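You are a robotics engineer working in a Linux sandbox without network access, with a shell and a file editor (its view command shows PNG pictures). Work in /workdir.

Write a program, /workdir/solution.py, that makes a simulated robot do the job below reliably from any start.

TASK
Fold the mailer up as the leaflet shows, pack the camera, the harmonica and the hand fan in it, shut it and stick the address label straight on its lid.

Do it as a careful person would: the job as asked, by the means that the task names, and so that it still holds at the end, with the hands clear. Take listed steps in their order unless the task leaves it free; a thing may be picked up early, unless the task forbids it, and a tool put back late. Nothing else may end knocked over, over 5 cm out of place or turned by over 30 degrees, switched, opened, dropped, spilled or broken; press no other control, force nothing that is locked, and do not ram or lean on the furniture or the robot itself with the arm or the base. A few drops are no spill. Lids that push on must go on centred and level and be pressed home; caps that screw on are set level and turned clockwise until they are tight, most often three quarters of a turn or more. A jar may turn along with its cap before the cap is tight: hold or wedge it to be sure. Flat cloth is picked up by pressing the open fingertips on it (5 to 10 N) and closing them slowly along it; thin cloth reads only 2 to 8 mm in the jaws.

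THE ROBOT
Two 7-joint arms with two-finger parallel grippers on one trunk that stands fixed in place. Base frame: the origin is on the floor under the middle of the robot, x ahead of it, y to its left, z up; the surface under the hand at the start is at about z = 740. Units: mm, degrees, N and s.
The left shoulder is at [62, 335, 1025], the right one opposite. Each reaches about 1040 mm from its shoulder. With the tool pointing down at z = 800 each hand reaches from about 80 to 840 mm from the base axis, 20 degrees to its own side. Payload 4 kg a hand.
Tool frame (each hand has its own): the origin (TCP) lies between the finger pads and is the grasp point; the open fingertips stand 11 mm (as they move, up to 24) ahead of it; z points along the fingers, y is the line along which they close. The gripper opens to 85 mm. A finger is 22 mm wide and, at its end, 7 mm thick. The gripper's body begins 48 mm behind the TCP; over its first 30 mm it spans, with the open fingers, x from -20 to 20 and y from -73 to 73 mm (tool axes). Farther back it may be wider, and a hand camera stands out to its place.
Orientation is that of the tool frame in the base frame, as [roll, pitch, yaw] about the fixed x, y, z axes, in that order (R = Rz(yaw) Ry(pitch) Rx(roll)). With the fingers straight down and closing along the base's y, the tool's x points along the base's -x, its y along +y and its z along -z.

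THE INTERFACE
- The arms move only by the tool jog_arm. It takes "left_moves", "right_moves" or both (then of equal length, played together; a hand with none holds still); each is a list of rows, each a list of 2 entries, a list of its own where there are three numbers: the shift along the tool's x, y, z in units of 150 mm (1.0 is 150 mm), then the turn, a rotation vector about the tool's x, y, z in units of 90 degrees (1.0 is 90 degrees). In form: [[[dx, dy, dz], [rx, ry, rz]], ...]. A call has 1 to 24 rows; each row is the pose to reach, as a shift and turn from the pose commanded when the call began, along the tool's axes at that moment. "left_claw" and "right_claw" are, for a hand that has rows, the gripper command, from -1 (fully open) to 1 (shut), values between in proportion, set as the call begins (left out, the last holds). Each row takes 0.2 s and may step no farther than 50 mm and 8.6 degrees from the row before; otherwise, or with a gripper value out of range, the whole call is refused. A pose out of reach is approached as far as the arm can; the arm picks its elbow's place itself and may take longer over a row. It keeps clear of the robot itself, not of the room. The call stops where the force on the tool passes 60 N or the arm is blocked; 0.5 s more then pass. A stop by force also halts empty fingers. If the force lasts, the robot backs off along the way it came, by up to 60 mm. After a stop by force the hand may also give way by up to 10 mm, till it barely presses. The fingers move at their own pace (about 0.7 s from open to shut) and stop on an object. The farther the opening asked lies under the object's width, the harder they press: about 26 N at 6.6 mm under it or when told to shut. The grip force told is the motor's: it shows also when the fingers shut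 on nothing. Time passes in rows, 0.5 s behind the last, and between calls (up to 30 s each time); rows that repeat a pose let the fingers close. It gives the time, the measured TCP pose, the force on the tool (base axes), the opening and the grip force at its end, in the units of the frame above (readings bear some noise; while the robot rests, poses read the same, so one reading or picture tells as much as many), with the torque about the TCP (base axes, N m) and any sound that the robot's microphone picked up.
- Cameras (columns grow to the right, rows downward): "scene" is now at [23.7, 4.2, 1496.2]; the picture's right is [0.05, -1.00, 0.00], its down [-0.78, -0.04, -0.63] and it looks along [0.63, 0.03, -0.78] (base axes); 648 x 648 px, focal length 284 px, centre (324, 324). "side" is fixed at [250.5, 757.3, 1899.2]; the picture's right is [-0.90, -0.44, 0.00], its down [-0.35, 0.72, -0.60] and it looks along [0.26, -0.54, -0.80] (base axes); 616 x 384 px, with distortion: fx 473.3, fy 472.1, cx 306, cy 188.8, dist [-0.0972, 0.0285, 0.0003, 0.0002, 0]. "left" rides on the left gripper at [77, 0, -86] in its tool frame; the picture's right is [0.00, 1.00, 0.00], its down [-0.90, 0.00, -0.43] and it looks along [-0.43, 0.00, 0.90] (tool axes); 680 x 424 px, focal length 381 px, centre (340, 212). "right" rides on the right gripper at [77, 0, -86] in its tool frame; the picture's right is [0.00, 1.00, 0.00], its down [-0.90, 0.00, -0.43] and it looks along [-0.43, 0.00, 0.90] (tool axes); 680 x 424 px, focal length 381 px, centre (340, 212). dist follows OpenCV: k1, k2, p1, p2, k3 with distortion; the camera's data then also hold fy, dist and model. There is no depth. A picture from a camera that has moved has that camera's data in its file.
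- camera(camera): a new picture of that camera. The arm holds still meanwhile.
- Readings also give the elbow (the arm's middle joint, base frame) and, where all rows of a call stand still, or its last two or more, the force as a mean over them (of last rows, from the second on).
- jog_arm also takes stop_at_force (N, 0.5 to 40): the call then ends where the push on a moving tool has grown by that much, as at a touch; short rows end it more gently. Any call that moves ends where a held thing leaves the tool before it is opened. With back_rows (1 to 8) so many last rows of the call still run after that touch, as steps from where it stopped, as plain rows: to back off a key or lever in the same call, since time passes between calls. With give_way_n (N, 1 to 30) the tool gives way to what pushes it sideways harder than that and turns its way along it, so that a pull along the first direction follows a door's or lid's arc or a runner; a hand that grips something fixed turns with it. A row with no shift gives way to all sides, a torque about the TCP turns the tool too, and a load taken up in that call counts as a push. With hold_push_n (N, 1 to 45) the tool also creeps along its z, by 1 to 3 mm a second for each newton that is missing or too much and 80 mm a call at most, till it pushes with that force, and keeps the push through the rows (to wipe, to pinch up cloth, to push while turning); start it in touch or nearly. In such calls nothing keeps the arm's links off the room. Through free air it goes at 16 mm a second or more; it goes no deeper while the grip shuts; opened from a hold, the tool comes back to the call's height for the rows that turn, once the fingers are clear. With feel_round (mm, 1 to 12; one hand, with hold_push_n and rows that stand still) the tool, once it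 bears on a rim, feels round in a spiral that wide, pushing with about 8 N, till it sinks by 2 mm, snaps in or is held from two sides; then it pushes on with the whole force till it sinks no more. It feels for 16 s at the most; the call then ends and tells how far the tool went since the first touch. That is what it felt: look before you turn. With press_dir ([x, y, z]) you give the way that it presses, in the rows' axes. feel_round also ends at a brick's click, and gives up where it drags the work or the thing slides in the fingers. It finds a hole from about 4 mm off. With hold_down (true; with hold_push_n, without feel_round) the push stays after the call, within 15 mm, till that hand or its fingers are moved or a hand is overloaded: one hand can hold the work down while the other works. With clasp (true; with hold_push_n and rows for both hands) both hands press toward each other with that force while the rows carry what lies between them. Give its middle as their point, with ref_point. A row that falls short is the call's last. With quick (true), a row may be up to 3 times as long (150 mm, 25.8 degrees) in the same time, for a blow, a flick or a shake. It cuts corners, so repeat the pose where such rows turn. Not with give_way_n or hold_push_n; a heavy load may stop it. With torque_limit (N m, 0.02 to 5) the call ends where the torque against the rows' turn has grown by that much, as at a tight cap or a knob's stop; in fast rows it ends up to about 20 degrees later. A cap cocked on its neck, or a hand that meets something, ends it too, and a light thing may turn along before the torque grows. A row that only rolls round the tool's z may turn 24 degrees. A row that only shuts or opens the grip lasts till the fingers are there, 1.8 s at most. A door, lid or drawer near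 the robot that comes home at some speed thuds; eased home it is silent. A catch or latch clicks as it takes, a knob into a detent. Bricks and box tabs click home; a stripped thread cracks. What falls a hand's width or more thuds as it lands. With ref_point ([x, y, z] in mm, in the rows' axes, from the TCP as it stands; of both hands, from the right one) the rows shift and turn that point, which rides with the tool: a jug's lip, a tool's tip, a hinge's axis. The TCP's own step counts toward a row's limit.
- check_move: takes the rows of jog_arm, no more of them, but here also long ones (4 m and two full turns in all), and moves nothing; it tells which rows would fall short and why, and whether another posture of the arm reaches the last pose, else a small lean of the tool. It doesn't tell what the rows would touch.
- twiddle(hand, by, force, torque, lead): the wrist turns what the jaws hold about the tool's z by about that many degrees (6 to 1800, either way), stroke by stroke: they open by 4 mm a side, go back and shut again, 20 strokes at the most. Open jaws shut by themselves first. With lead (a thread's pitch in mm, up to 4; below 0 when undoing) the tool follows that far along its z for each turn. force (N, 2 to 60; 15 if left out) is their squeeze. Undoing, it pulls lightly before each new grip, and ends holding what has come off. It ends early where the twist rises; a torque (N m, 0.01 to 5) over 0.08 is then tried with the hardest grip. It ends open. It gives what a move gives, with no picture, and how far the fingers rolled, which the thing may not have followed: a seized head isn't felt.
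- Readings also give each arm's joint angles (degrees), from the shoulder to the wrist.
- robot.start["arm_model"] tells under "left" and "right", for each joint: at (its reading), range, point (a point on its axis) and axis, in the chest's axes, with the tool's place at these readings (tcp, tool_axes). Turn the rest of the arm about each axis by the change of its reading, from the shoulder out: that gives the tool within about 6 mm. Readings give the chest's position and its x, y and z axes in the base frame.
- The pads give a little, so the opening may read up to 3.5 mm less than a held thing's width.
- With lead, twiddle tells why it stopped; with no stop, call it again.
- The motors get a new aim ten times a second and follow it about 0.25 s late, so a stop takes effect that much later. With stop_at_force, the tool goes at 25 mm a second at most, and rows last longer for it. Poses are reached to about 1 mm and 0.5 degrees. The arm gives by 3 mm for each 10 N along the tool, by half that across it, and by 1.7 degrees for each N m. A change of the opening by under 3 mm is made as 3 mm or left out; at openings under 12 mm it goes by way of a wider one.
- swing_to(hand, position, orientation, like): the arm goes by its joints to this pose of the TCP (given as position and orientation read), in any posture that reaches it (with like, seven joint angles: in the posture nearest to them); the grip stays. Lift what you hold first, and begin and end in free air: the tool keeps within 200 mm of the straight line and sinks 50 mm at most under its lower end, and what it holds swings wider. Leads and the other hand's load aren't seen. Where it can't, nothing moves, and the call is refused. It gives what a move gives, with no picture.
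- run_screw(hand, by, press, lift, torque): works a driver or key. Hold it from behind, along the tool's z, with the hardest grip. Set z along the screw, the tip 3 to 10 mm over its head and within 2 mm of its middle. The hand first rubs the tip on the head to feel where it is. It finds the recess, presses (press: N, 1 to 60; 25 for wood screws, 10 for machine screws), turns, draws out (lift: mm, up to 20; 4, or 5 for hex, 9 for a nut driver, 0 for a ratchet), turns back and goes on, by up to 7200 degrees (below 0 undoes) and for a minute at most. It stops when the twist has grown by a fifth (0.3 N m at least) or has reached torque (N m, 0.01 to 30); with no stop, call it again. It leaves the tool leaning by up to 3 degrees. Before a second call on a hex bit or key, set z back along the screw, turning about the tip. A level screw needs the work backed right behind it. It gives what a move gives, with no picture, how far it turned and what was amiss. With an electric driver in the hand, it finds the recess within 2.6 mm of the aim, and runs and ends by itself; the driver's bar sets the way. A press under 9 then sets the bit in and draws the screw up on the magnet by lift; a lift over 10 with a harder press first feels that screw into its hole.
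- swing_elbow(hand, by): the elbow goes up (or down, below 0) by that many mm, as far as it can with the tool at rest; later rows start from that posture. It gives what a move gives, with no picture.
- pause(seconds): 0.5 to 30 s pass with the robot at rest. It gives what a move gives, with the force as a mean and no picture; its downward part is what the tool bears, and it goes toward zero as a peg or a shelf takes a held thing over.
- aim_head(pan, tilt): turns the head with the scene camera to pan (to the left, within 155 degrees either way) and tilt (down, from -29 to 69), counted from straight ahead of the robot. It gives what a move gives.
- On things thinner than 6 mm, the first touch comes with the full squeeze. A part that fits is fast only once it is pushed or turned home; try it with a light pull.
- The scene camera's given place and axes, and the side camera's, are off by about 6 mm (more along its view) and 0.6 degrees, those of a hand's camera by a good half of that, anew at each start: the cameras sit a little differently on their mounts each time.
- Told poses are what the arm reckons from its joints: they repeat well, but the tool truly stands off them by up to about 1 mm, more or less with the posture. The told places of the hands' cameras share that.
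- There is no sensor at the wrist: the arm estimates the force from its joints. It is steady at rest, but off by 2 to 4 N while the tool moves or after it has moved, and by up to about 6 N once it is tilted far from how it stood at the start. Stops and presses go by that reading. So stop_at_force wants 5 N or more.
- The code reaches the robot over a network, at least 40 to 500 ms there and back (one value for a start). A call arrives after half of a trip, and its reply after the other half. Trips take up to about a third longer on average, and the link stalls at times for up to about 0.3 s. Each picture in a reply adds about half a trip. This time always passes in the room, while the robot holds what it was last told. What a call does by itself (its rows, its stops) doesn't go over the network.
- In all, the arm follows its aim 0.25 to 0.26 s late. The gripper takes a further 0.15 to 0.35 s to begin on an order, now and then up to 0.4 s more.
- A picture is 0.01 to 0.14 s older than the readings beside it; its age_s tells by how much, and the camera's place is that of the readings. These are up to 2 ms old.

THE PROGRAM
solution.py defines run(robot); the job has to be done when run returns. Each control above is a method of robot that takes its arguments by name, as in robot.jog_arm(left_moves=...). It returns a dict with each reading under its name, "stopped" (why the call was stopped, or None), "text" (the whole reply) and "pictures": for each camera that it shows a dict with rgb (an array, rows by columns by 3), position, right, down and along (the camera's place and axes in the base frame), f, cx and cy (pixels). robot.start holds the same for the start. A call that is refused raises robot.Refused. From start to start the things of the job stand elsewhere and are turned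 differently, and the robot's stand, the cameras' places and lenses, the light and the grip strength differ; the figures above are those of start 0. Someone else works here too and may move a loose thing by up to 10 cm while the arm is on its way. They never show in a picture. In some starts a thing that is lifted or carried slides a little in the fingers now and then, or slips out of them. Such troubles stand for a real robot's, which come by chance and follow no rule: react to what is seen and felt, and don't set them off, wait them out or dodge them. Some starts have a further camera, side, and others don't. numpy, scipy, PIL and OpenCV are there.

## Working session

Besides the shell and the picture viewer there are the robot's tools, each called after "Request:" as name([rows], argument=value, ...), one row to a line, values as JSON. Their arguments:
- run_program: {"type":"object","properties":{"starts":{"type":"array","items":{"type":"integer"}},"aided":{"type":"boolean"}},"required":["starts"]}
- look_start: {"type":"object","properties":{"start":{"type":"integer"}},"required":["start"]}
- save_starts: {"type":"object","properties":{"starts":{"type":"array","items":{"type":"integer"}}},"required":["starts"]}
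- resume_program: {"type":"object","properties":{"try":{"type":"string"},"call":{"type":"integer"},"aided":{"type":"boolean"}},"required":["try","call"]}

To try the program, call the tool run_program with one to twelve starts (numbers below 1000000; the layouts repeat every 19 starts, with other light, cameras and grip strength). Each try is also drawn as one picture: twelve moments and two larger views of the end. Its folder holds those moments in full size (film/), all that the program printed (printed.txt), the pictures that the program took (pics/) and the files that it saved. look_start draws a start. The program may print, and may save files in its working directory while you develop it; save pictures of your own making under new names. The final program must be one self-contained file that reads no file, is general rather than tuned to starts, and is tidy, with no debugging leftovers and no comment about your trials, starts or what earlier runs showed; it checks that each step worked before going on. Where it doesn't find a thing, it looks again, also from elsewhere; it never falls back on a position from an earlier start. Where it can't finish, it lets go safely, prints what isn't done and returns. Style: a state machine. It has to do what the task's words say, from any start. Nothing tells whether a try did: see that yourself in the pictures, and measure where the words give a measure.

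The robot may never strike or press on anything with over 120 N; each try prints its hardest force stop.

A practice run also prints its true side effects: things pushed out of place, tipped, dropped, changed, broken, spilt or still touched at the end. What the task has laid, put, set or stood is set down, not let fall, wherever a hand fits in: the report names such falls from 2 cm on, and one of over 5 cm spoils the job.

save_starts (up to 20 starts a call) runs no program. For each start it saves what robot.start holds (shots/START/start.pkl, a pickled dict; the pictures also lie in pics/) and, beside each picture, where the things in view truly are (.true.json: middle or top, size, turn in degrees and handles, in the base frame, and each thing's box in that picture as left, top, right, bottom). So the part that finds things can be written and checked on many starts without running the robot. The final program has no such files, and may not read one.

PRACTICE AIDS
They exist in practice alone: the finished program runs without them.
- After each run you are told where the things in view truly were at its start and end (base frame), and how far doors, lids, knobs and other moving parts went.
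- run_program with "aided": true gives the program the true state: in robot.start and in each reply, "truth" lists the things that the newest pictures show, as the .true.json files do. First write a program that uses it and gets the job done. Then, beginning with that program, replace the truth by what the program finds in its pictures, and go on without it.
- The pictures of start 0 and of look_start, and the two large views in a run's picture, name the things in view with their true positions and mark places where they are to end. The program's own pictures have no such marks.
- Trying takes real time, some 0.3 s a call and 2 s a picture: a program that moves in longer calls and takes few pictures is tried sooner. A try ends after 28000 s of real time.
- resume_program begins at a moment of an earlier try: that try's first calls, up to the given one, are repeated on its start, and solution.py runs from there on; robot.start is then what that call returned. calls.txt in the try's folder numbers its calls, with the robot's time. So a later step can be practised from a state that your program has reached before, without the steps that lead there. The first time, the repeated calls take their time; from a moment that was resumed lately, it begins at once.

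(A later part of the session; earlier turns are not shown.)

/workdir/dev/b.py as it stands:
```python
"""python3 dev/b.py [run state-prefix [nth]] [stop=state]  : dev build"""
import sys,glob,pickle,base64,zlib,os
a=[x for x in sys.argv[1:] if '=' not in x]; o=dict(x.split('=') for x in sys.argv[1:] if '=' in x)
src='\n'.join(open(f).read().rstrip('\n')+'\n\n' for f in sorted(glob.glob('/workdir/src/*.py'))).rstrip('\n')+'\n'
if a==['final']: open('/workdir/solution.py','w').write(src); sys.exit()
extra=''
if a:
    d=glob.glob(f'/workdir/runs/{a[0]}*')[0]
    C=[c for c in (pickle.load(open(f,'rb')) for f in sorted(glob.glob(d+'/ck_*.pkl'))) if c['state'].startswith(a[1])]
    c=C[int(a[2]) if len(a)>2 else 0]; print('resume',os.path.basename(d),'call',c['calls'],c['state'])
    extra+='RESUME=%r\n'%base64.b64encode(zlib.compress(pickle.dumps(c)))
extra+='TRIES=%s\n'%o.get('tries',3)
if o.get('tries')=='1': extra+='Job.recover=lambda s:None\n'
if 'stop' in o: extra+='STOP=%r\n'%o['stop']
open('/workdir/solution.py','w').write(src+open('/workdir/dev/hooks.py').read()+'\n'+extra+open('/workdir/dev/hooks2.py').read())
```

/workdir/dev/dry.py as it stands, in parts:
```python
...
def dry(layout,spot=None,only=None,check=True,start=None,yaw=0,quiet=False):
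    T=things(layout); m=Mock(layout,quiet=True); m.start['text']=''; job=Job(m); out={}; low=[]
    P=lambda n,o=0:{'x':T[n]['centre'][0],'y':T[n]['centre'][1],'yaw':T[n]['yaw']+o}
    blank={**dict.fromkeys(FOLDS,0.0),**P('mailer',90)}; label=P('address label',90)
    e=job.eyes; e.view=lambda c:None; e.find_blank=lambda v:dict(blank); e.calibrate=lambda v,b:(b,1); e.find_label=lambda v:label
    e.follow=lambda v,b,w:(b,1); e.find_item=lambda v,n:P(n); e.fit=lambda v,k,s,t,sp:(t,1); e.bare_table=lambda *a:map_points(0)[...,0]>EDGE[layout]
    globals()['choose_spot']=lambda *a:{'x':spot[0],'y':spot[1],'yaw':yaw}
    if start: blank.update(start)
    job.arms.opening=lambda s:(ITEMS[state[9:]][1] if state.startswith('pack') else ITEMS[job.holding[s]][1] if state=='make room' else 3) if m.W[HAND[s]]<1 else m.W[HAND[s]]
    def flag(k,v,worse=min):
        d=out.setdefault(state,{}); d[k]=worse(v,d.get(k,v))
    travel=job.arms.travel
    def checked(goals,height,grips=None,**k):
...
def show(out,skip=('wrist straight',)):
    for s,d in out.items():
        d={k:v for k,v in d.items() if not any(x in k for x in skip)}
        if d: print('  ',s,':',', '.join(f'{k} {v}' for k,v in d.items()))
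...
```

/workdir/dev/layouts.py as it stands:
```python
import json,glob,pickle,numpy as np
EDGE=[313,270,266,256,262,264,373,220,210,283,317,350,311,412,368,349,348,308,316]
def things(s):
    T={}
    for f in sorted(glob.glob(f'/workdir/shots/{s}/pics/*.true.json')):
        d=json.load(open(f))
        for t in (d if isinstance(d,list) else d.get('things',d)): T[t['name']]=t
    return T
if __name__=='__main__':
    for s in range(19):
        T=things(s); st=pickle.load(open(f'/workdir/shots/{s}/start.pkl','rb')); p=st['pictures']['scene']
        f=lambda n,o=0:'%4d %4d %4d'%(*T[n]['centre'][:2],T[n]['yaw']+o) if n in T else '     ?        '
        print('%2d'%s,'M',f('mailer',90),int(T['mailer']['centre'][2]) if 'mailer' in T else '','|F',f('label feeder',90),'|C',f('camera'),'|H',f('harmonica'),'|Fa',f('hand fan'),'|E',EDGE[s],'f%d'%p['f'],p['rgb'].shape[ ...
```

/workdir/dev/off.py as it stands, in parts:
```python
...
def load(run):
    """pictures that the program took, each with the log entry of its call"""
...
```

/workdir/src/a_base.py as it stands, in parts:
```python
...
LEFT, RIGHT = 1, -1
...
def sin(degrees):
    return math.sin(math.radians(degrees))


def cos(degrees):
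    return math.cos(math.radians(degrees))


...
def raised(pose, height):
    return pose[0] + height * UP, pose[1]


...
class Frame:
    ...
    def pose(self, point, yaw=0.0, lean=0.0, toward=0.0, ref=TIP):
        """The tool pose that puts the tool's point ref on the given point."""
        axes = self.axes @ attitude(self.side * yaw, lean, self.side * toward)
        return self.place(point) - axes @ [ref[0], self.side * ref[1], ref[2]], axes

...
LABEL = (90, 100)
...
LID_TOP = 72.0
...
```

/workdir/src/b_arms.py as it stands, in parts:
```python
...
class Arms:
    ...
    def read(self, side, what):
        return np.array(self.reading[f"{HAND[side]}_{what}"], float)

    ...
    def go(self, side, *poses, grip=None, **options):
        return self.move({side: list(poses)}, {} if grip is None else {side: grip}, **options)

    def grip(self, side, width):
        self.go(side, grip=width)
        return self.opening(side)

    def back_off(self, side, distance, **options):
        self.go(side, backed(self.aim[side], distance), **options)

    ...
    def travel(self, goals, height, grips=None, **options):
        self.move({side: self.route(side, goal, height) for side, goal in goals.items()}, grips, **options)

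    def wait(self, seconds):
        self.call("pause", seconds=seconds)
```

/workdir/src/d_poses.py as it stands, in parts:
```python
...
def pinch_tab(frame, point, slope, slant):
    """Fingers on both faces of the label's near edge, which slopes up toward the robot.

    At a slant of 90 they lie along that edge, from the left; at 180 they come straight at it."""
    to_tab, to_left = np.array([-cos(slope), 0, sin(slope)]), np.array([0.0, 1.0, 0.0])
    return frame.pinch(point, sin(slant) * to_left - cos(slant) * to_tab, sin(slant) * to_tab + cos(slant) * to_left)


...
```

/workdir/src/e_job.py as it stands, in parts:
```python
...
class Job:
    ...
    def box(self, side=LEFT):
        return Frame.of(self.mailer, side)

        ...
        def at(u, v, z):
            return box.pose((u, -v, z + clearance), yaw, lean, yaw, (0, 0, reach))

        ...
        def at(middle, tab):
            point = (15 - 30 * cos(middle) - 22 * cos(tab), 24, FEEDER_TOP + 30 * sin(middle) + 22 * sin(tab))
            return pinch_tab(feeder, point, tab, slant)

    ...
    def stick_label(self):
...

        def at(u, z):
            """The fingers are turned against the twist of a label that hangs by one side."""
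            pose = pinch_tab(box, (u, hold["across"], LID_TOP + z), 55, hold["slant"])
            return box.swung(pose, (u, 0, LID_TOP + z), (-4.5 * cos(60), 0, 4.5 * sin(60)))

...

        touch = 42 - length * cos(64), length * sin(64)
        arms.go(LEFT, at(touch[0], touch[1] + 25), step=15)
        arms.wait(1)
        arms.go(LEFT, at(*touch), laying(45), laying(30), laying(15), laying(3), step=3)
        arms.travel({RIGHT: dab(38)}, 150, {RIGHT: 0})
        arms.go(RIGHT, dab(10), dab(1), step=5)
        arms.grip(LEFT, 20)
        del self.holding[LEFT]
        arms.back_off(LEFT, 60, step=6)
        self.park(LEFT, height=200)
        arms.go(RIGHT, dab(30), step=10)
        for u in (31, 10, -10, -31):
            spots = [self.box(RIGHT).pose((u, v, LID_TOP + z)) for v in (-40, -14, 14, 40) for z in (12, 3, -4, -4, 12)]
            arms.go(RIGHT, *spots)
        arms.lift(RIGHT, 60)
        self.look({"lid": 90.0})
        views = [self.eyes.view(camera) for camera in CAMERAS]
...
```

View /workdir/v/a.png

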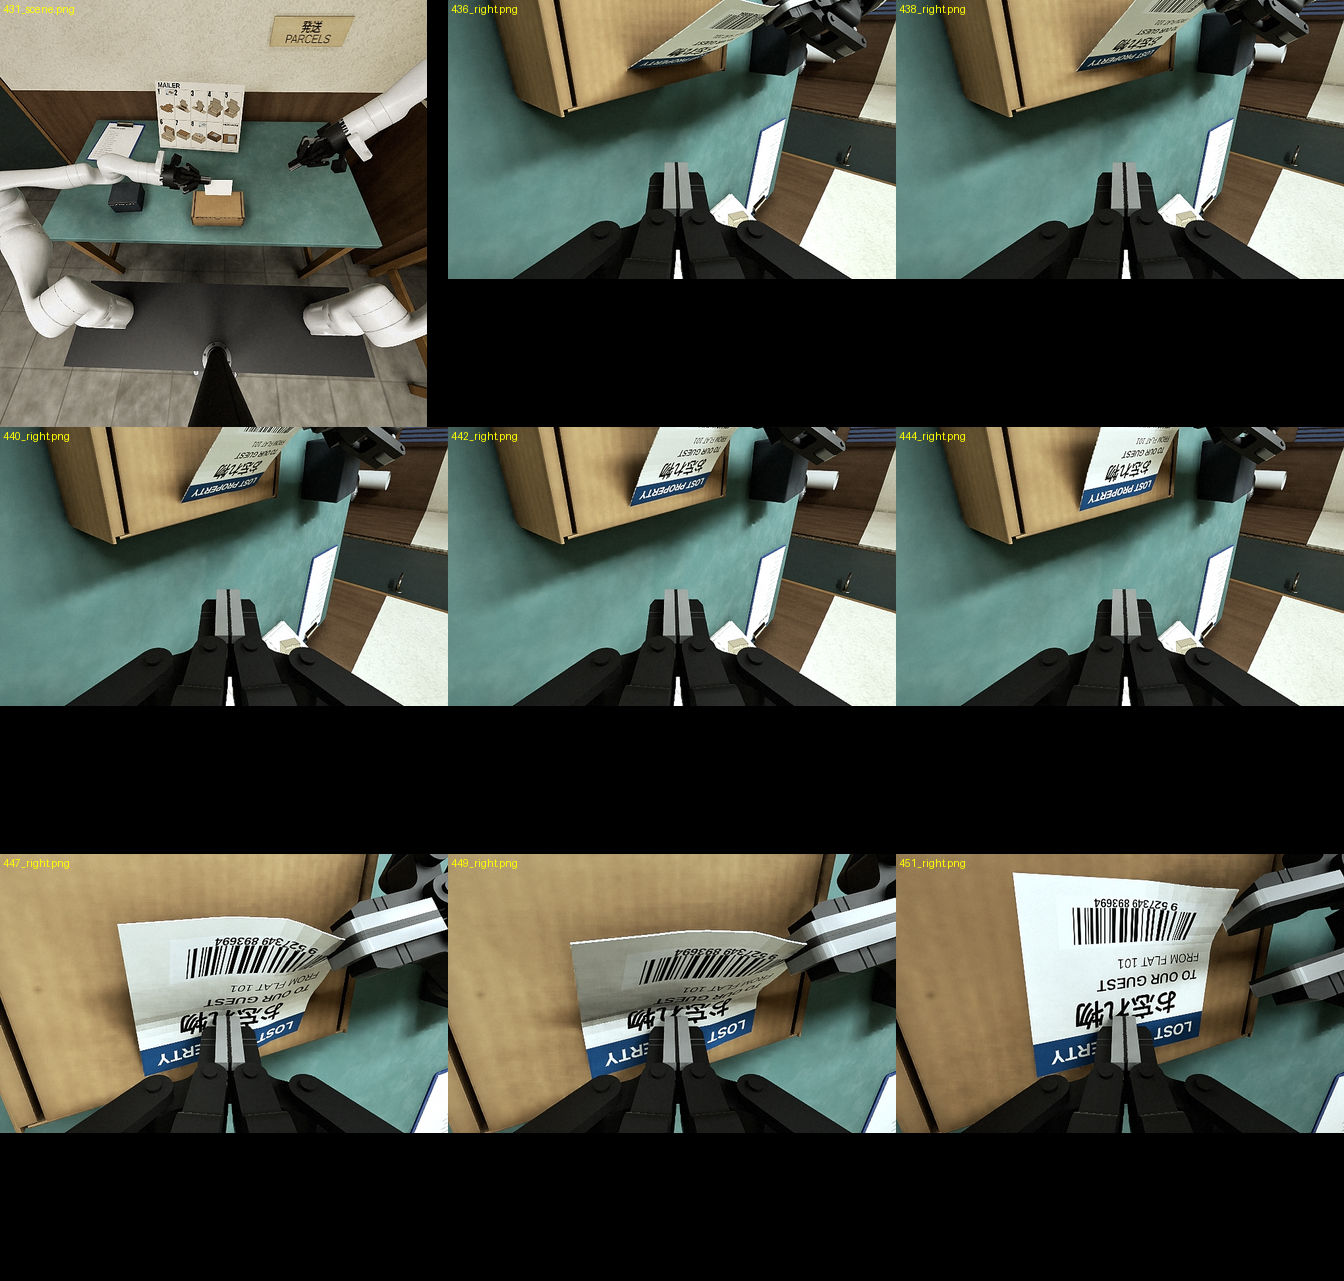

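```bash
cd /workdir && python3 - <<'E'
s=open('src/e_job.py').read()
old=s[s.index('        def at(u, z):\n            """The fingers are turned'):s.index("        del self.holding[LEFT]\n        arms.back_off(LEFT, 60, step=6)")]
new='''        def leaning(angle, slope):
            """The label leans on its far edge at an angle, with the pinched part at a slope."""
            point = (LABEL[0] / 2 - length * cos(angle), hold["across"], LID_TOP + length * sin(angle))
            return pinch_tab(box, point, slope, hold["slant"])

        def dab(z):
            return self.box(RIGHT).pose((40, 5, LID_TOP + z), 0, 25, 80)

        arms.go(LEFT, raised(leaning(56, 46), 25), step=15)
        arms.wait(1)
        arms.go(LEFT, leaning(56, 46), leaning(47, 42), leaning(37, 39), step=3)
        arms.travel({RIGHT: dab(45)}, 150, {RIGHT: 0})
        arms.go(RIGHT, dab(20), step=5)
        arms.grip(LEFT, 12)
        arms.go(RIGHT, dab(1), step=3)
'''
s=s.replace(old,new)
open('src/e_job.py','w').write(s)
E
python3 dev/dry.py 18 460,10,5 | grep -E "stick|peel";python3 dev/b.py 068 "stick" tries=1
```

```text
resume 068_start18 call 374 stick the label onTraceback (most recent call last):
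  File "/workdir/dev/dry.py", line 55, in <module>
    out,low,t=dry(int(sys.argv[1]),(sp:=tuple(map(float,sys.argv[2].split(',')))),yaw=sp[2]); show(out,()); print('t',t)
              ~~~^^^^^^^^^^^^^^^^^^^^^^^^^^^^^^^^^^^^^^^^^^^^^^^^^^^^^^^^^^^^^^^^^^^^^^^^^^^
  File "/workdir/dev/dry.py", line 44, in dry
    try: action(job,*args)
         ~~~~~~^^^^^^^^^^^
  File "<string>", line 143, in survey
  File "<string>", line 114, in search
  File "<string>", line 124, in table_view
AttributeError: 'NoneType' object has no attribute 'hide'
```

Request:
resume_program(try="068_start18", call=374, aided=true)

```text
start 18: the program ran to its end; ended at 768 s after 22 calls; force stops 0; side effects: none; picture: runs/070_start18/film.png
truly, at the start (base frame, mm): mailer middle [478.0, 45.0, 741.0], turned -92.0 degrees; camera middle [452.0, -350.0, 750.0], turned 123.0 degrees; mailer inside top [482.0, 45.0, 743.0], turned -92.0 degrees; harmonica middle [566.0, -276.0, 749.0], turned -61.0 degrees; hand fan middle [787.0, -295.0, 748.0], turned 117.0 degrees; address label middle [469.0, 398.0, 815.0], turned -85.0 degrees; mailer left wall top middle [485.0, 220.0, 741.0], turned to 0.0 degrees (shut 90.0, open 0.0); mailer left outer wall middle [484.0, 183.0, 741.0], turned to 0.0 degrees (shut 90.0, open 0.0); mailer left inner wall middle [487.0, 258.0, 741.0], turned to 0.0 degrees (shut 90.0, open 0.0); mailer right inner wall middle [470.0, -168.0, 741.0], turned to 0.0 degrees (shut 90.0, open 0.0); mailer left back ear middle [580.0, 170.0, 741.0], turned to 0.0 degrees (shut 90.0, open 0.0); mailer right wall top middle [471.0, -131.0, 741.0], turned to 0.0 degrees (shut 90.0, open 0.0); mailer left front ear middle [386.0, 177.0,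 741.0], turned to -0.0 degrees (shut 90.0, open 0.0); label feeder middle [507.0, 401.0, 777.0], turned -85.0 degrees; mailer right outer wall middle [473.0, -93.0, 741.0], turned to 0.0 degrees (shut 90.0, open 0.0); mailer back wall middle [577.0, 41.0, 741.0], turned to -0.0 degrees (shut 90.0, open 0.0)
truly, at the end (base frame, mm): address label middle [461.0, 9.0, 810.0], turned -92.0 degrees; mailer right wall top middle [464.0, -94.0, 810.0], turned to 93.1 degrees (shut 90.0, open 0.0); mailer left wall top middle [463.0, 106.0, 811.0], turned to 87.1 degrees (shut 90.0, open 0.0); mailer right outer wall middle [464.0, -98.0, 776.0], turned to 89.6 degrees (shut 90.0, open 0.0); mailer right lid wing middle [464.0, -83.0, 782.0], turned to 95.8 degrees (shut 90.0, open 0.0); mailer left outer wall middle [463.0, 109.0, 776.0], turned to 89.6 degrees (shut 90.0, open 0.0); mailer left lid wing middle [464.0, 96.0, 782.0], turned to 93.3 degrees (shut 90.0, open 0.0); mailer right inner wall middle [463.0, -91.0, 776.0], turned to 86.3 degrees (shut 90.0, open 0.0); mailer left inner wall middle [463.0, 102.0, 777.0], turned to 92.3 degrees (shut 90.0, open 0.0); label feeder middle [507.0, 401.0, 777.0], turned -85.0 degrees; mailer lid middle [464.0, 6.0, 808.0], turned to 91.5 degrees (shut 90.0, open 0.0); mailer front wall middle [399.0, 6.0, 776.0], turned to 89.4 degrees (shut 90.0, open 0.0); mailer tuck flap middle [402.0, 6.0, 775.0], turned to 88.1 degrees (shut 90.0, open 0.0); mailer back wall middle [527.0, 6.0, 776.0], turned to 90.6 degrees (shut 90.0, open 0.0)
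truly, parts that move: mailer left wall top turns from 90 (shut) to 0 (open) degrees: 0 at the start, 0 to 87.1 on the way, 87.1 at the end; mailer left outer wall turns from 90 (shut) to 0 (open) degrees: 0 at the start, 0 to 89.6 on the way, 89.6 at the end; mailer left inner wall turns from 90 (shut) to 0 (open) degrees: 0 at the start, 0 to 92.3 on the way, 92.3 at the end; mailer right inner wall turns from 90 (shut) to 0 (open) degrees: 0 at the start, 0 to 86.3 on the way, 86.3 at the end; mailer left back ear turns from 90 (shut) to 0 (open) degrees: 0 at the start, 0 to 0 on the way, 0 at the end; mailer right wall top turns from 90 (shut) to 0 (open) degrees: 0 at the start, 0 to 93.2 on the way, 93.1 at the end; mailer left front ear turns from 90 (shut) to 0 (open) degrees: -0 at the start, -0 to -0 on the way, -0 at the end; mailer right outer wall turns from 90 (shut) to 0 (open) degrees: 0 at the start, 0 to 89.6 on the way, 89.6 at the end
stick the label on #374 t719
  #393 [463 8 0.4] lid=86(92) Rwing=95 Rtop=90(93) Rinner=90(86)
FAILS []
```

```bash
cd /workdir && python3 dev/lg.py 070 368 386 "address label,lid" | cut -c1-150
```

```text
375 jog L(-1 25 167) w0.4 f(-1 3 -0) R(-20 -213 300) w0.0 f(1 -1 2) lid=89 address label(20 -0 134 -96) 
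376 pau lid=89 address label(20 -1 134 -96) 
377 jog L(-22 24 122) w0.4 f(-2 2 0) lid=89 address label(9 -1 99 -91) 
378 jog R(40 -5 116) w0.0 f(-0 -2 1) lid=89 address label(9 -1 99 -91) 
379 jog R(40 -5 91) w0.0 f(-1 -1 2) lid=89 address label(9 -1 99 -91) 
380 jog L(-22 24 122) w12.0 f(-4 3 -0) lid=89 address label(4 -2 98 -94) 
381 jog R(39 -5 74) w0.0 f(-1 -1 4) lid=89 address label(3 -0 97 -92) 
382 jog L(-30 83 130) w12.0 f(-2 1 -0) lid=89 address label(-2 1 72 -92) 
383 jog L(-24 215 300) w0.0 f(-2 -0 -2) lid=89 address label(-2 1 72 -92) 
384 jog R(40 -5 102) w0.0 f(-0 -1 3) lid=89 address label(-2 1 72 -92) 
385 jog R(31 -40 84) w0.0 f(-2 1 2) lid=91 address label(-2 1 70 -92) 
386 jog R(10 -40 84) w0.0 f(-0 -0 -0) lid=92 address label(-2 1 70 -92) 
```

```bash
cd /workdir && sed -i 's/e=job.eyes; e.view=lambda c:None;/e=job.eyes; e.view=lambda c:None; job.table_view=lambda s:None;/' dev/dry.py && cat > dev/dry_all.py <<'E'
exec(open('/workdir/dev/dry.py').read().split("if __name__")[0])
import json
S=json.load(open('/workdir/v/spots.json'))
for s in sys.argv[1:]:
    p=S[s]; out,low,t=dry(int(s),(p['x'],p['y']),yaw=p['yaw']); print(s,list(p.values()))
    for d in out.values():
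        for k in list(d):
            if (k=='hands' and d[k]>=18) or ('body low' in k and d[k]>=0) or ('near (' in k and d[k]>=3): del d[k]
    show(out)
E
(python3 dev/dry_all.py 0 1 2 3 4 5 6 7 8 9 > v/d1.txt 2>&1 & python3 dev/dry_all.py 10 11 12 13 14 15 16 17 18 > v/d2.txt 2>&1; wait); cat v/d1.txt v/d2.txt | cut -c1-170
```

```text
0 [438.0, -20.0, 0.0]
   fold the left ears in : left feeder 8
   pack the hand fan : right far 731
   fold the tuck flap : right near 246, right ik [4] 4
   peel the label : left ik [7] 7
1 [396.0, -30.0, 0.0]
   find the things : left ik [7] 11
   set the front wall upright : right chest x 172, right ik [7] 10
   fold the right ears in : right near 260
   fold the tuck flap : right near 246
2 [402.0, -10.0, 0.0]
   fold the tuck flap : right near 246, right ik [4] 4
3 [390.0, -50.0, 5.0]
   raise the back wall : left chest x 170
   set the front wall upright : right chest x 170
   fold the right ears in : right near 261
   raise the left wall : left near 248
   lock the left wall : left near 248
   fold the tuck flap : right near 246, right ik [4] 4
4 [420.0, -120.0, -10.0]
   find the things : left ik [7] 13
   raise the front wall : right far 738, right ik [4 6] 44
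   raise the back wall : left feeder -11
   set the front wall upright : right near 251
   fold the right ears in : right near 233
   raise the left wall : left feeder -5
   lock the left wall : left feeder -7
   fold the tuck flap : right near 246, right ik [4] 6
   stick the label on : left feeder -1
5 [450.0, 10.0, 0.0]
   fold the tuck flap : right near 246, right ik [4] 3
   peel the label : left ik [6] 45, left ik [6 7] 137, left far 716
6 [456.0, -40.0, 0.0]
   find the things : left ik [7] 12
   fold the tuck flap : right near 246, right ik [4] 12
7 [444.0, 0.0, 0.0]
   pack the camera : right near 258
   fold the tuck flap : right near 246, right ik [4] 4
8 [396.0, -40.0, 0.0]
   set the front wall upright : right chest x 172, right ik [7] 5
   fold the right ears in : right near 257
   fold the tuck flap : right near 246, right ik [4] 4
   peel the label : left ik [6] 35, left ik [6 7] 83
9 [444.0, -20.0, 0.0]
   fold the tuck flap : right near 246
10 [456.0, 0.0, 0.0]
   pack the camera : right far 713
   fold the tuck flap : right near 246, right ik [4] 3
11 [456.0, 60.0, 0.0]
   raise the front wall : right far 768, right ik [4] 18, right ik [4 6] 171
   fold the tuck flap : right near 246, right ik [4] 3
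   peel the label : left far 758, left ik [4 6] 358, left ik [4] 323, left ik [6] 10
   stick the label on : left near 154, left ik [4] 147
12 [456.0, -100.0, 0.0]
   find the things : left ik [7] 12
   fold the tuck flap : right near 246
13 [492.0, 0.0, 0.0]
   pack the hand fan : right far 748, right ik [4] 9
   fold the tuck flap : right near 257
   shut the lid : right far 720
   peel the label : left far 756, left ik [4] 143, left ik [6] 99, left ik [3 6] 165
   stick the label on : left ik [3 6] 191, left near 177, left ik [2 3 6] 158, left ik [2 3 4 6] 183, left ik [3 4 6] 171
14 [462.0, -20.0, 0.0]
   fold the tuck flap : right near 246
   peel the label : left ik [6 7] 20, left ik [7] 7
15 [450.0, -70.0, 0.0]
   pack the camera : right ik [7] 12
   pack the hand fan : right far 731
   fold the tuck flap : right near 246
16 [456.0, 0.0, 0.0]
   fold the tuck flap : right near 246, right ik [4] 3
17 [456.0, 0.0, 0.0]
   fold the tuck flap : right near 246, right ik [4] 9
18 [456.0, 0.0, 0.0]
   fold the tuck flap : right near 246, right ik [4] 3
```

```bash
cd /workdir && wc -l src/* && cat src/a_base.py src/b_arms.py
```

```text
  227 src/a_base.py
  118 src/b_arms.py
  258 src/c_eyes.py
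  176 src/d_poses.py
  674 src/e_job.py
 1453 total
"""Folds a mailer, packs three things in it, shuts it and labels it. Units are mm, degrees, N and s."""
import math
import re
from collections import Counter

import cv2
import numpy as np
from scipy.spatial.transform import Rotation

TABLE = 740.0
LEFT, RIGHT = 1, -1
HAND = {LEFT: "left", RIGHT: "right"}
DOWN = np.diag([-1.0, 1.0, -1.0])
UP = np.array([0.0, 0.0, 1.0])


class Trouble(Exception):
    """A step did not work out."""


# ---------------------------------------------------------------------------------------------------- geometry

def sin(degrees):
    return math.sin(math.radians(degrees))


def cos(degrees):
    return math.cos(math.radians(degrees))


def azimuth(vector):
    return math.degrees(math.atan2(vector[1], vector[0]))


def wrap(degrees, period=360.0):
    return (degrees + period / 2) % period - period / 2


def turn(vector):
    """Rotation matrix of a rotation vector."""
    return cv2.Rodrigues(np.radians(np.array(vector, float)))[0]


def spin_between(axes, other):
    return Rotation.from_matrix(axes.T @ other).as_rotvec(degrees=True)


def attitude(yaw, lean=0.0, toward=0.0):
    """Fingers down and turned by yaw, then the wrist leant toward an azimuth."""
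    return turn([-lean * sin(toward), lean * cos(toward), 0]) @ turn([0, 0, yaw]) @ DOWN


def split_attitude(axes, side):
    """Yaw, within the range of that arm's wrist, and the lean as a rotation vector."""
    back = -axes[:, 2]
    across = math.hypot(back[0], back[1])
    tilt = np.array([-back[1], back[0], 0]) * math.degrees(math.atan2(across, back[2])) / max(across, 1e-9)
    yaw = azimuth((turn(-tilt) @ axes @ DOWN)[:, 0])
    return side * ((side * yaw + 45) % 360 - 45), tilt


def tip_reach(opening):
    """How far the fingertips stand ahead of the TCP."""
    return math.sqrt(57.5 ** 2 - (opening / 2 - 5.7) ** 2) - 33


def backed(pose, distance):
    """A tool pose drawn back along its fingers."""
    return pose[0] - distance * pose[1][:, 2], pose[1]


def raised(pose, height):
    return pose[0] + height * UP, pose[1]


def cuboid(length, width, low, high):
    return np.array([(a * length / 2, b * width / 2, z) for a in (-1, 1) for b in (-1, 1) for z in (low, high)])


TIP = (0.0, 0.0, tip_reach(0))


class Frame:
    """Axes on the table: u ahead, v to the left (to the right when mirrored), z up."""

    def __init__(self, x, y, yaw, side=LEFT):
        self.origin = np.array([x, y, TABLE])
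        self.yaw = yaw
        self.side = side
        self.axes = turn([0, 0, yaw])

    @classmethod
    def of(cls, thing, side=LEFT):
        return cls(thing["x"], thing["y"], thing["yaw"], side)

    def mirrored(self, side):
        return Frame(self.origin[0], self.origin[1], self.yaw, side)

    def way(self, vectors):
        return (np.asarray(vectors, float) * [1, self.side, 1]) @ self.axes.T

    def place(self, points):
        return self.origin + self.way(points)

    def local(self, points):
        return (np.asarray(points) - self.origin) @ self.axes * [1, self.side, 1]

    def pose(self, point, yaw=0.0, lean=0.0, toward=0.0, ref=TIP):
        """The tool pose that puts the tool's point ref on the given point."""
        axes = self.axes @ attitude(self.side * yaw, lean, self.side * toward)
        return self.place(point) - axes @ [ref[0], self.side * ref[1], ref[2]], axes

    def pinch(self, tip, to_wrist, to_camera):
        """The tool pose with the shut fingertips at a point, given the ways to the wrist and to the camera."""
        z, x = -self.way(to_wrist), self.way(to_camera)
        return self.place(tip) - TIP[2] * z, np.column_stack([x, np.cross(z, x), z])

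    def touch(self, spot, yaw, lean=0.0, toward=0.0, gap=0.0):
        """The tool pose in which the shut fingertips touch a face, given as a point and its normal."""
        point, normal = spot
        across = np.abs(normal @ attitude(yaw, lean, toward))[:2] @ [11.0, 7.3]
        return self.pose(point + normal * (across + gap), yaw, lean, toward)

    def swung(self, pose, point, vector):
        """A tool pose turned about a point, by a rotation vector in these axes."""
        spin, pivot = turn(self.side * self.way(vector)), self.place(point)
        return pivot + spin @ (pose[0] - pivot), spin @ pose[1]


ROOM = Frame(0, 0, 0)


# ---------------------------------------------------------------------------------------------------- the things
# The mailer's frame lies in the middle of its base, with u toward the lid. Paired panels are given for the left side.

CARD = 3.0
# Each panel's parent, the sheet axis (0 is u, 1 is v) that crosses its crease, and the crease's place on that axis.
CREASES = {
    "front": ("base", 0, -64.0), "back": ("base", 0, 64.0), "lid": ("back", 0, 133.0), "flap": ("lid", 0, 257.3),
    "front_ear": ("front", 1, 100.0), "back_ear": ("back", 1, 100.0), "wing": ("lid", 1, 92.4),
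    "outer": ("base", 1, 103.2), "top": ("outer", 1, 172.3), "inner": ("top", 1, 179.2),
}
OUTLINES = {
    "base": [(-64, 103.2), (64, 103.2)],
    "front": [(-132, 100), (-64, 100)],
    "back": [(64, 100), (133, 100)],
    "lid": [(133, 92.4), (257.3, 92.4)],
    "flap": [(257.3, 87.5), (300, 87.5), (310, 84.8), (317.3, 77.5), (320, 67.5)],
    "front_ear": [(-67, 100), (-131, 100), (-128.5, 136), (-115, 160.3), (-67, 160.3)],
    "back_ear": [(67, 100), (131, 100), (128.5, 136), (115, 160.3), (67, 160.3)],
    "wing": [(135, 92.4), (137, 101), (142, 113), (149, 122.5), (160, 133.5), (188.5, 152.4), (230, 152.4), (251, 92.4)],
    "outer": [(-66, 103.2), (66, 103.2), (66, 172.3), (-66, 172.3)],
    "top": [(-60, 172.3), (60, 172.3), (60, 179.2), (-60, 179.2)],
    "inner": [(-60, 179.2), (60, 179.2), (60, 246), (-60, 246)],
}
PAIRED = [panel for panel, crease in CREASES.items() if crease[1] == 1]
# A crease's angle is kept under its panel's name, or under (name, side) where the panel is paired.
FOLDS = [panel for panel in CREASES if panel not in PAIRED] + [(panel, side) for panel in PAIRED for side in HAND]

# Length, width in the middle and height of each thing to pack, and by what share its ends are wider and narrower.
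ITEMS = {"camera": (92, 54, 20), "harmonica": (100, 28, 19), "hand fan": (160, 20, 17)}
TAPER = {"camera": 0.0, "harmonica": 0.0, "hand fan": 0.33}
LABEL = (90, 100)
FEEDER_TOP = 75.0
LID_TOP = 72.0


def folded(panel, points, angles):
    """Where points of the flat sheet get to when the creases are bent by these angles."""
    points = np.array(points, float)
    while panel != "base":
        parent, axis, place = CREASES[panel]
        bend = angles.get(panel, 0.0) * np.sign(place)
        pivot = np.eye(3)[axis] * place + UP * CARD / 2
        points = (points - pivot) @ turn([bend, 0, 0] if axis else [0, -bend, 0]).T + pivot
        panel = parent
    return points


def outside(panel, u, v, **angles):
    """A point on a panel's outer face, and the normal there."""
    point, behind = folded(panel, [(u, v, 0.0), (u, v, 1.0)], angles)
    return point, point - behind


def mailer_shape(mailer):
    """The corners of each panel, in the base frame."""
    parts = []
    for panel, outline in OUTLINES.items():
        across = (1,) if panel in PAIRED else (1, -1)
        corners = [(u, sign * v, z) for u, v in outline for sign in across for z in (0, CARD)]
        for side in HAND if panel in PAIRED else [LEFT]:
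            angles = {name: mailer[(name, side) if name in PAIRED else name] for name in CREASES}
            parts.append(Frame.of(mailer, side).place(folded(panel, corners, angles)))
    return parts


def block_shape(length, width, low, high):
    return lambda thing: [Frame.of(thing).place(cuboid(length, width, low, high))]


def item_shape(name):
    length, width, height = ITEMS[name]
    corners = cuboid(length, width, 0, height)
    corners[:, 1] *= 1 + TAPER[name] * np.sign(corners[:, 0])
    return lambda thing: [Frame.of(thing).place(corners)]


def held_label_shape(hand):
    """The label hanging straight from a tool pose, by where on it the fingertips are and the slant of the fingers."""
    def shape(hold):
        tip, to_wrist, to_camera = hand[0] + hand[1] @ TIP, -hand[1][:, 2], hand[1][:, 0]
        to_tab = sin(hold["slant"]) * to_camera - cos(hold["slant"]) * to_wrist
        to_left = sin(hold["slant"]) * to_wrist + cos(hold["slant"]) * to_camera
        corners = cuboid(*LABEL, 0, 0)[::2, :2] - [hold["along"], hold["across"]]
        return [tip + corners @ [to_tab, to_left]]
    return shape


def finger_shape(hand, opening):
    """Roughly, the two fingers of a tool pose."""
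    tip, inner = tip_reach(opening), opening / 2
    slices = ((tip + 3, 14, inner - 2, inner + 11), (tip - 36, 16, inner - 4, inner + 26), (-50, 23, 0, 78))
    return [hand[0] + np.array([(a * x, b * y, z) for z, x, *ys in pair for y in ys for a in (-1, 1)]) @ hand[1].T
            for b in (-1, 1) for pair in (slices[:2], slices[1:])]


# ---------------------------------------------------------------------------------------------------- moving

class Arms:
    """Moves the two hands, named by their side, through poses (position, axes) in the base frame."""

    def __init__(self, robot):
        self.robot = robot
        self.reading = robot.start
        self.aim = {side: self.pose(side) for side in HAND}
        self.clicks = 0

    def read(self, side, what):
        return np.array(self.reading[f"{HAND[side]}_{what}"], float)

    def pose(self, side):
        axes = Rotation.from_euler("xyz", self.read(side, "orientation"), degrees=True).as_matrix()
        return self.read(side, "position"), axes

    def force(self, side):
        return self.read(side, "contact_force")

    def opening(self, side):
        return float(self.read(side, "grip_width"))

    def call(self, control, **arguments):
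        try:
            reply = getattr(self.robot, control)(**arguments)
        except self.robot.Refused as refusal:
            self.aim = {side: self.pose(side) for side in HAND}
            raise Trouble(f"{control} was refused: {refusal}") from refusal
        self.reading = {**self.reading, **reply}
        self.clicks += " ".join(re.findall(r"heard:.*", reply["text"])).count("click")
        return reply

    def steps(self, side, way, step, swing):
        poses = []
        start, axes = self.aim[side]
        for goal, goal_axes in way:
            spin = spin_between(axes, goal_axes)
            count = max(1, math.ceil(max(np.linalg.norm(goal - start) / step, np.linalg.norm(spin) / swing) - 1e-6))
            poses += [(start + (goal - start) * i / count, axes @ turn(spin * i / count)) for i in range(1, count + 1)]
            start, axes = goal, goal_axes
        return poses

    def rows(self, side, poses):
        start, axes = self.aim[side]
        return [[((p - start) @ axes / 150).tolist(), (spin_between(axes, r) / 90).tolist()] for p, r in poses]

    def move(self, ways, grips=None, step=45.0, swing=8.4, carrying=False, **options):
        """Plays each hand's poses, together, and tells whether a touch that was asked for ended them early."""
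        grips = dict(grips or {})
        ways = {side: ways.get(side) or [self.aim[side]] for side in {*ways, *grips}}
        setbacks = 0
        while ways:
            if setbacks > 3:
                raise Trouble("a hand could not reach its pose")
            paths = {side: self.steps(side, way, step, swing) for side, way in ways.items()}
            length = min(24, max(map(len, paths.values())))
            order = {HAND[side] + "_moves": self.rows(side, (path + path[-1:] * length)[:length])
                     for side, path in paths.items()}
            order.update({HAND[side] + "_claw": max(-1.0, 1 - width / 42.5) for side, width in grips.items()})
            grips = {}
            stopped = self.call("jog_arm", **order, **options)["stopped"]
            if stopped:
                ways = {side: [aim] for side, aim in self.aim.items()}
                self.aim = {side: self.pose(side) for side in HAND}
                if "left the tool" in stopped and not carrying:
                    row = int(re.search(r"row (\d+)", stopped + " row 1").group(1))
                    ways.update({side: path[row - 1:] or path[-1:] for side, path in paths.items()})
                    setbacks += 1
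                    continue
                if "stop_at_force" in options and "left the tool" not in stopped:
                    return True
                raise Trouble(stopped)
            self.aim.update({side: path[:length][-1] for side, path in paths.items()})
            short = [side for side in paths if self.fell_short(side)]
            self.aim.update({side: self.pose(side) for side in short})
            setbacks += bool(short)
            ways = {side: path[length:] or path[-1:] for side, path in paths.items() if path[length:] or side in short}
        return False

    def fell_short(self, side):
        (position, axes), (aim, aim_axes) = self.pose(side), self.aim[side]
        load = np.linalg.norm(self.force(side))
        twist = np.linalg.norm(spin_between(axes, aim_axes))
        return np.linalg.norm(position - aim) > 5 + 0.8 * load or twist > 3 + 0.15 * load

    def go(self, side, *poses, grip=None, **options):
        return self.move({side: list(poses)}, {} if grip is None else {side: grip}, **options)

    def grip(self, side, width):
        self.go(side, grip=width)
        return self.opening(side)

    def back_off(self, side, distance, **options):
        self.go(side, backed(self.aim[side], distance), **options)

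    def lift(self, side, height, **options):
        self.go(side, raised(self.aim[side], height), **options)

    def route(self, side, goal, height):
        """Up to a height over the table, across while turning, and down to the goal."""
        start, axes = self.aim[side]
        a, b = (np.array([p[0], p[1], max(p[2], TABLE + height)]) for p in (start, goal[0]))
        (yaw_a, tilt_a), (yaw_b, tilt_b) = split_attitude(axes, side), split_attitude(goal[1], side)
        spin = math.hypot(yaw_b - yaw_a, np.linalg.norm(tilt_b - tilt_a))
        count = max(1, math.ceil(max(np.linalg.norm(b - a) / 44, spin / 8)))
        way = [(a + (b - a) * k, turn(tilt_a + (tilt_b - tilt_a) * k) @ attitude(yaw_a + (yaw_b - yaw_a) * k))
               for k in np.linspace(0, 1, count + 1)]
        return way + [goal]

    def travel(self, goals, height, grips=None, **options):
        self.move({side: self.route(side, goal, height) for side, goal in goals.items()}, grips, **options)

    def wait(self, seconds):
        self.call("pause", seconds=seconds)
```

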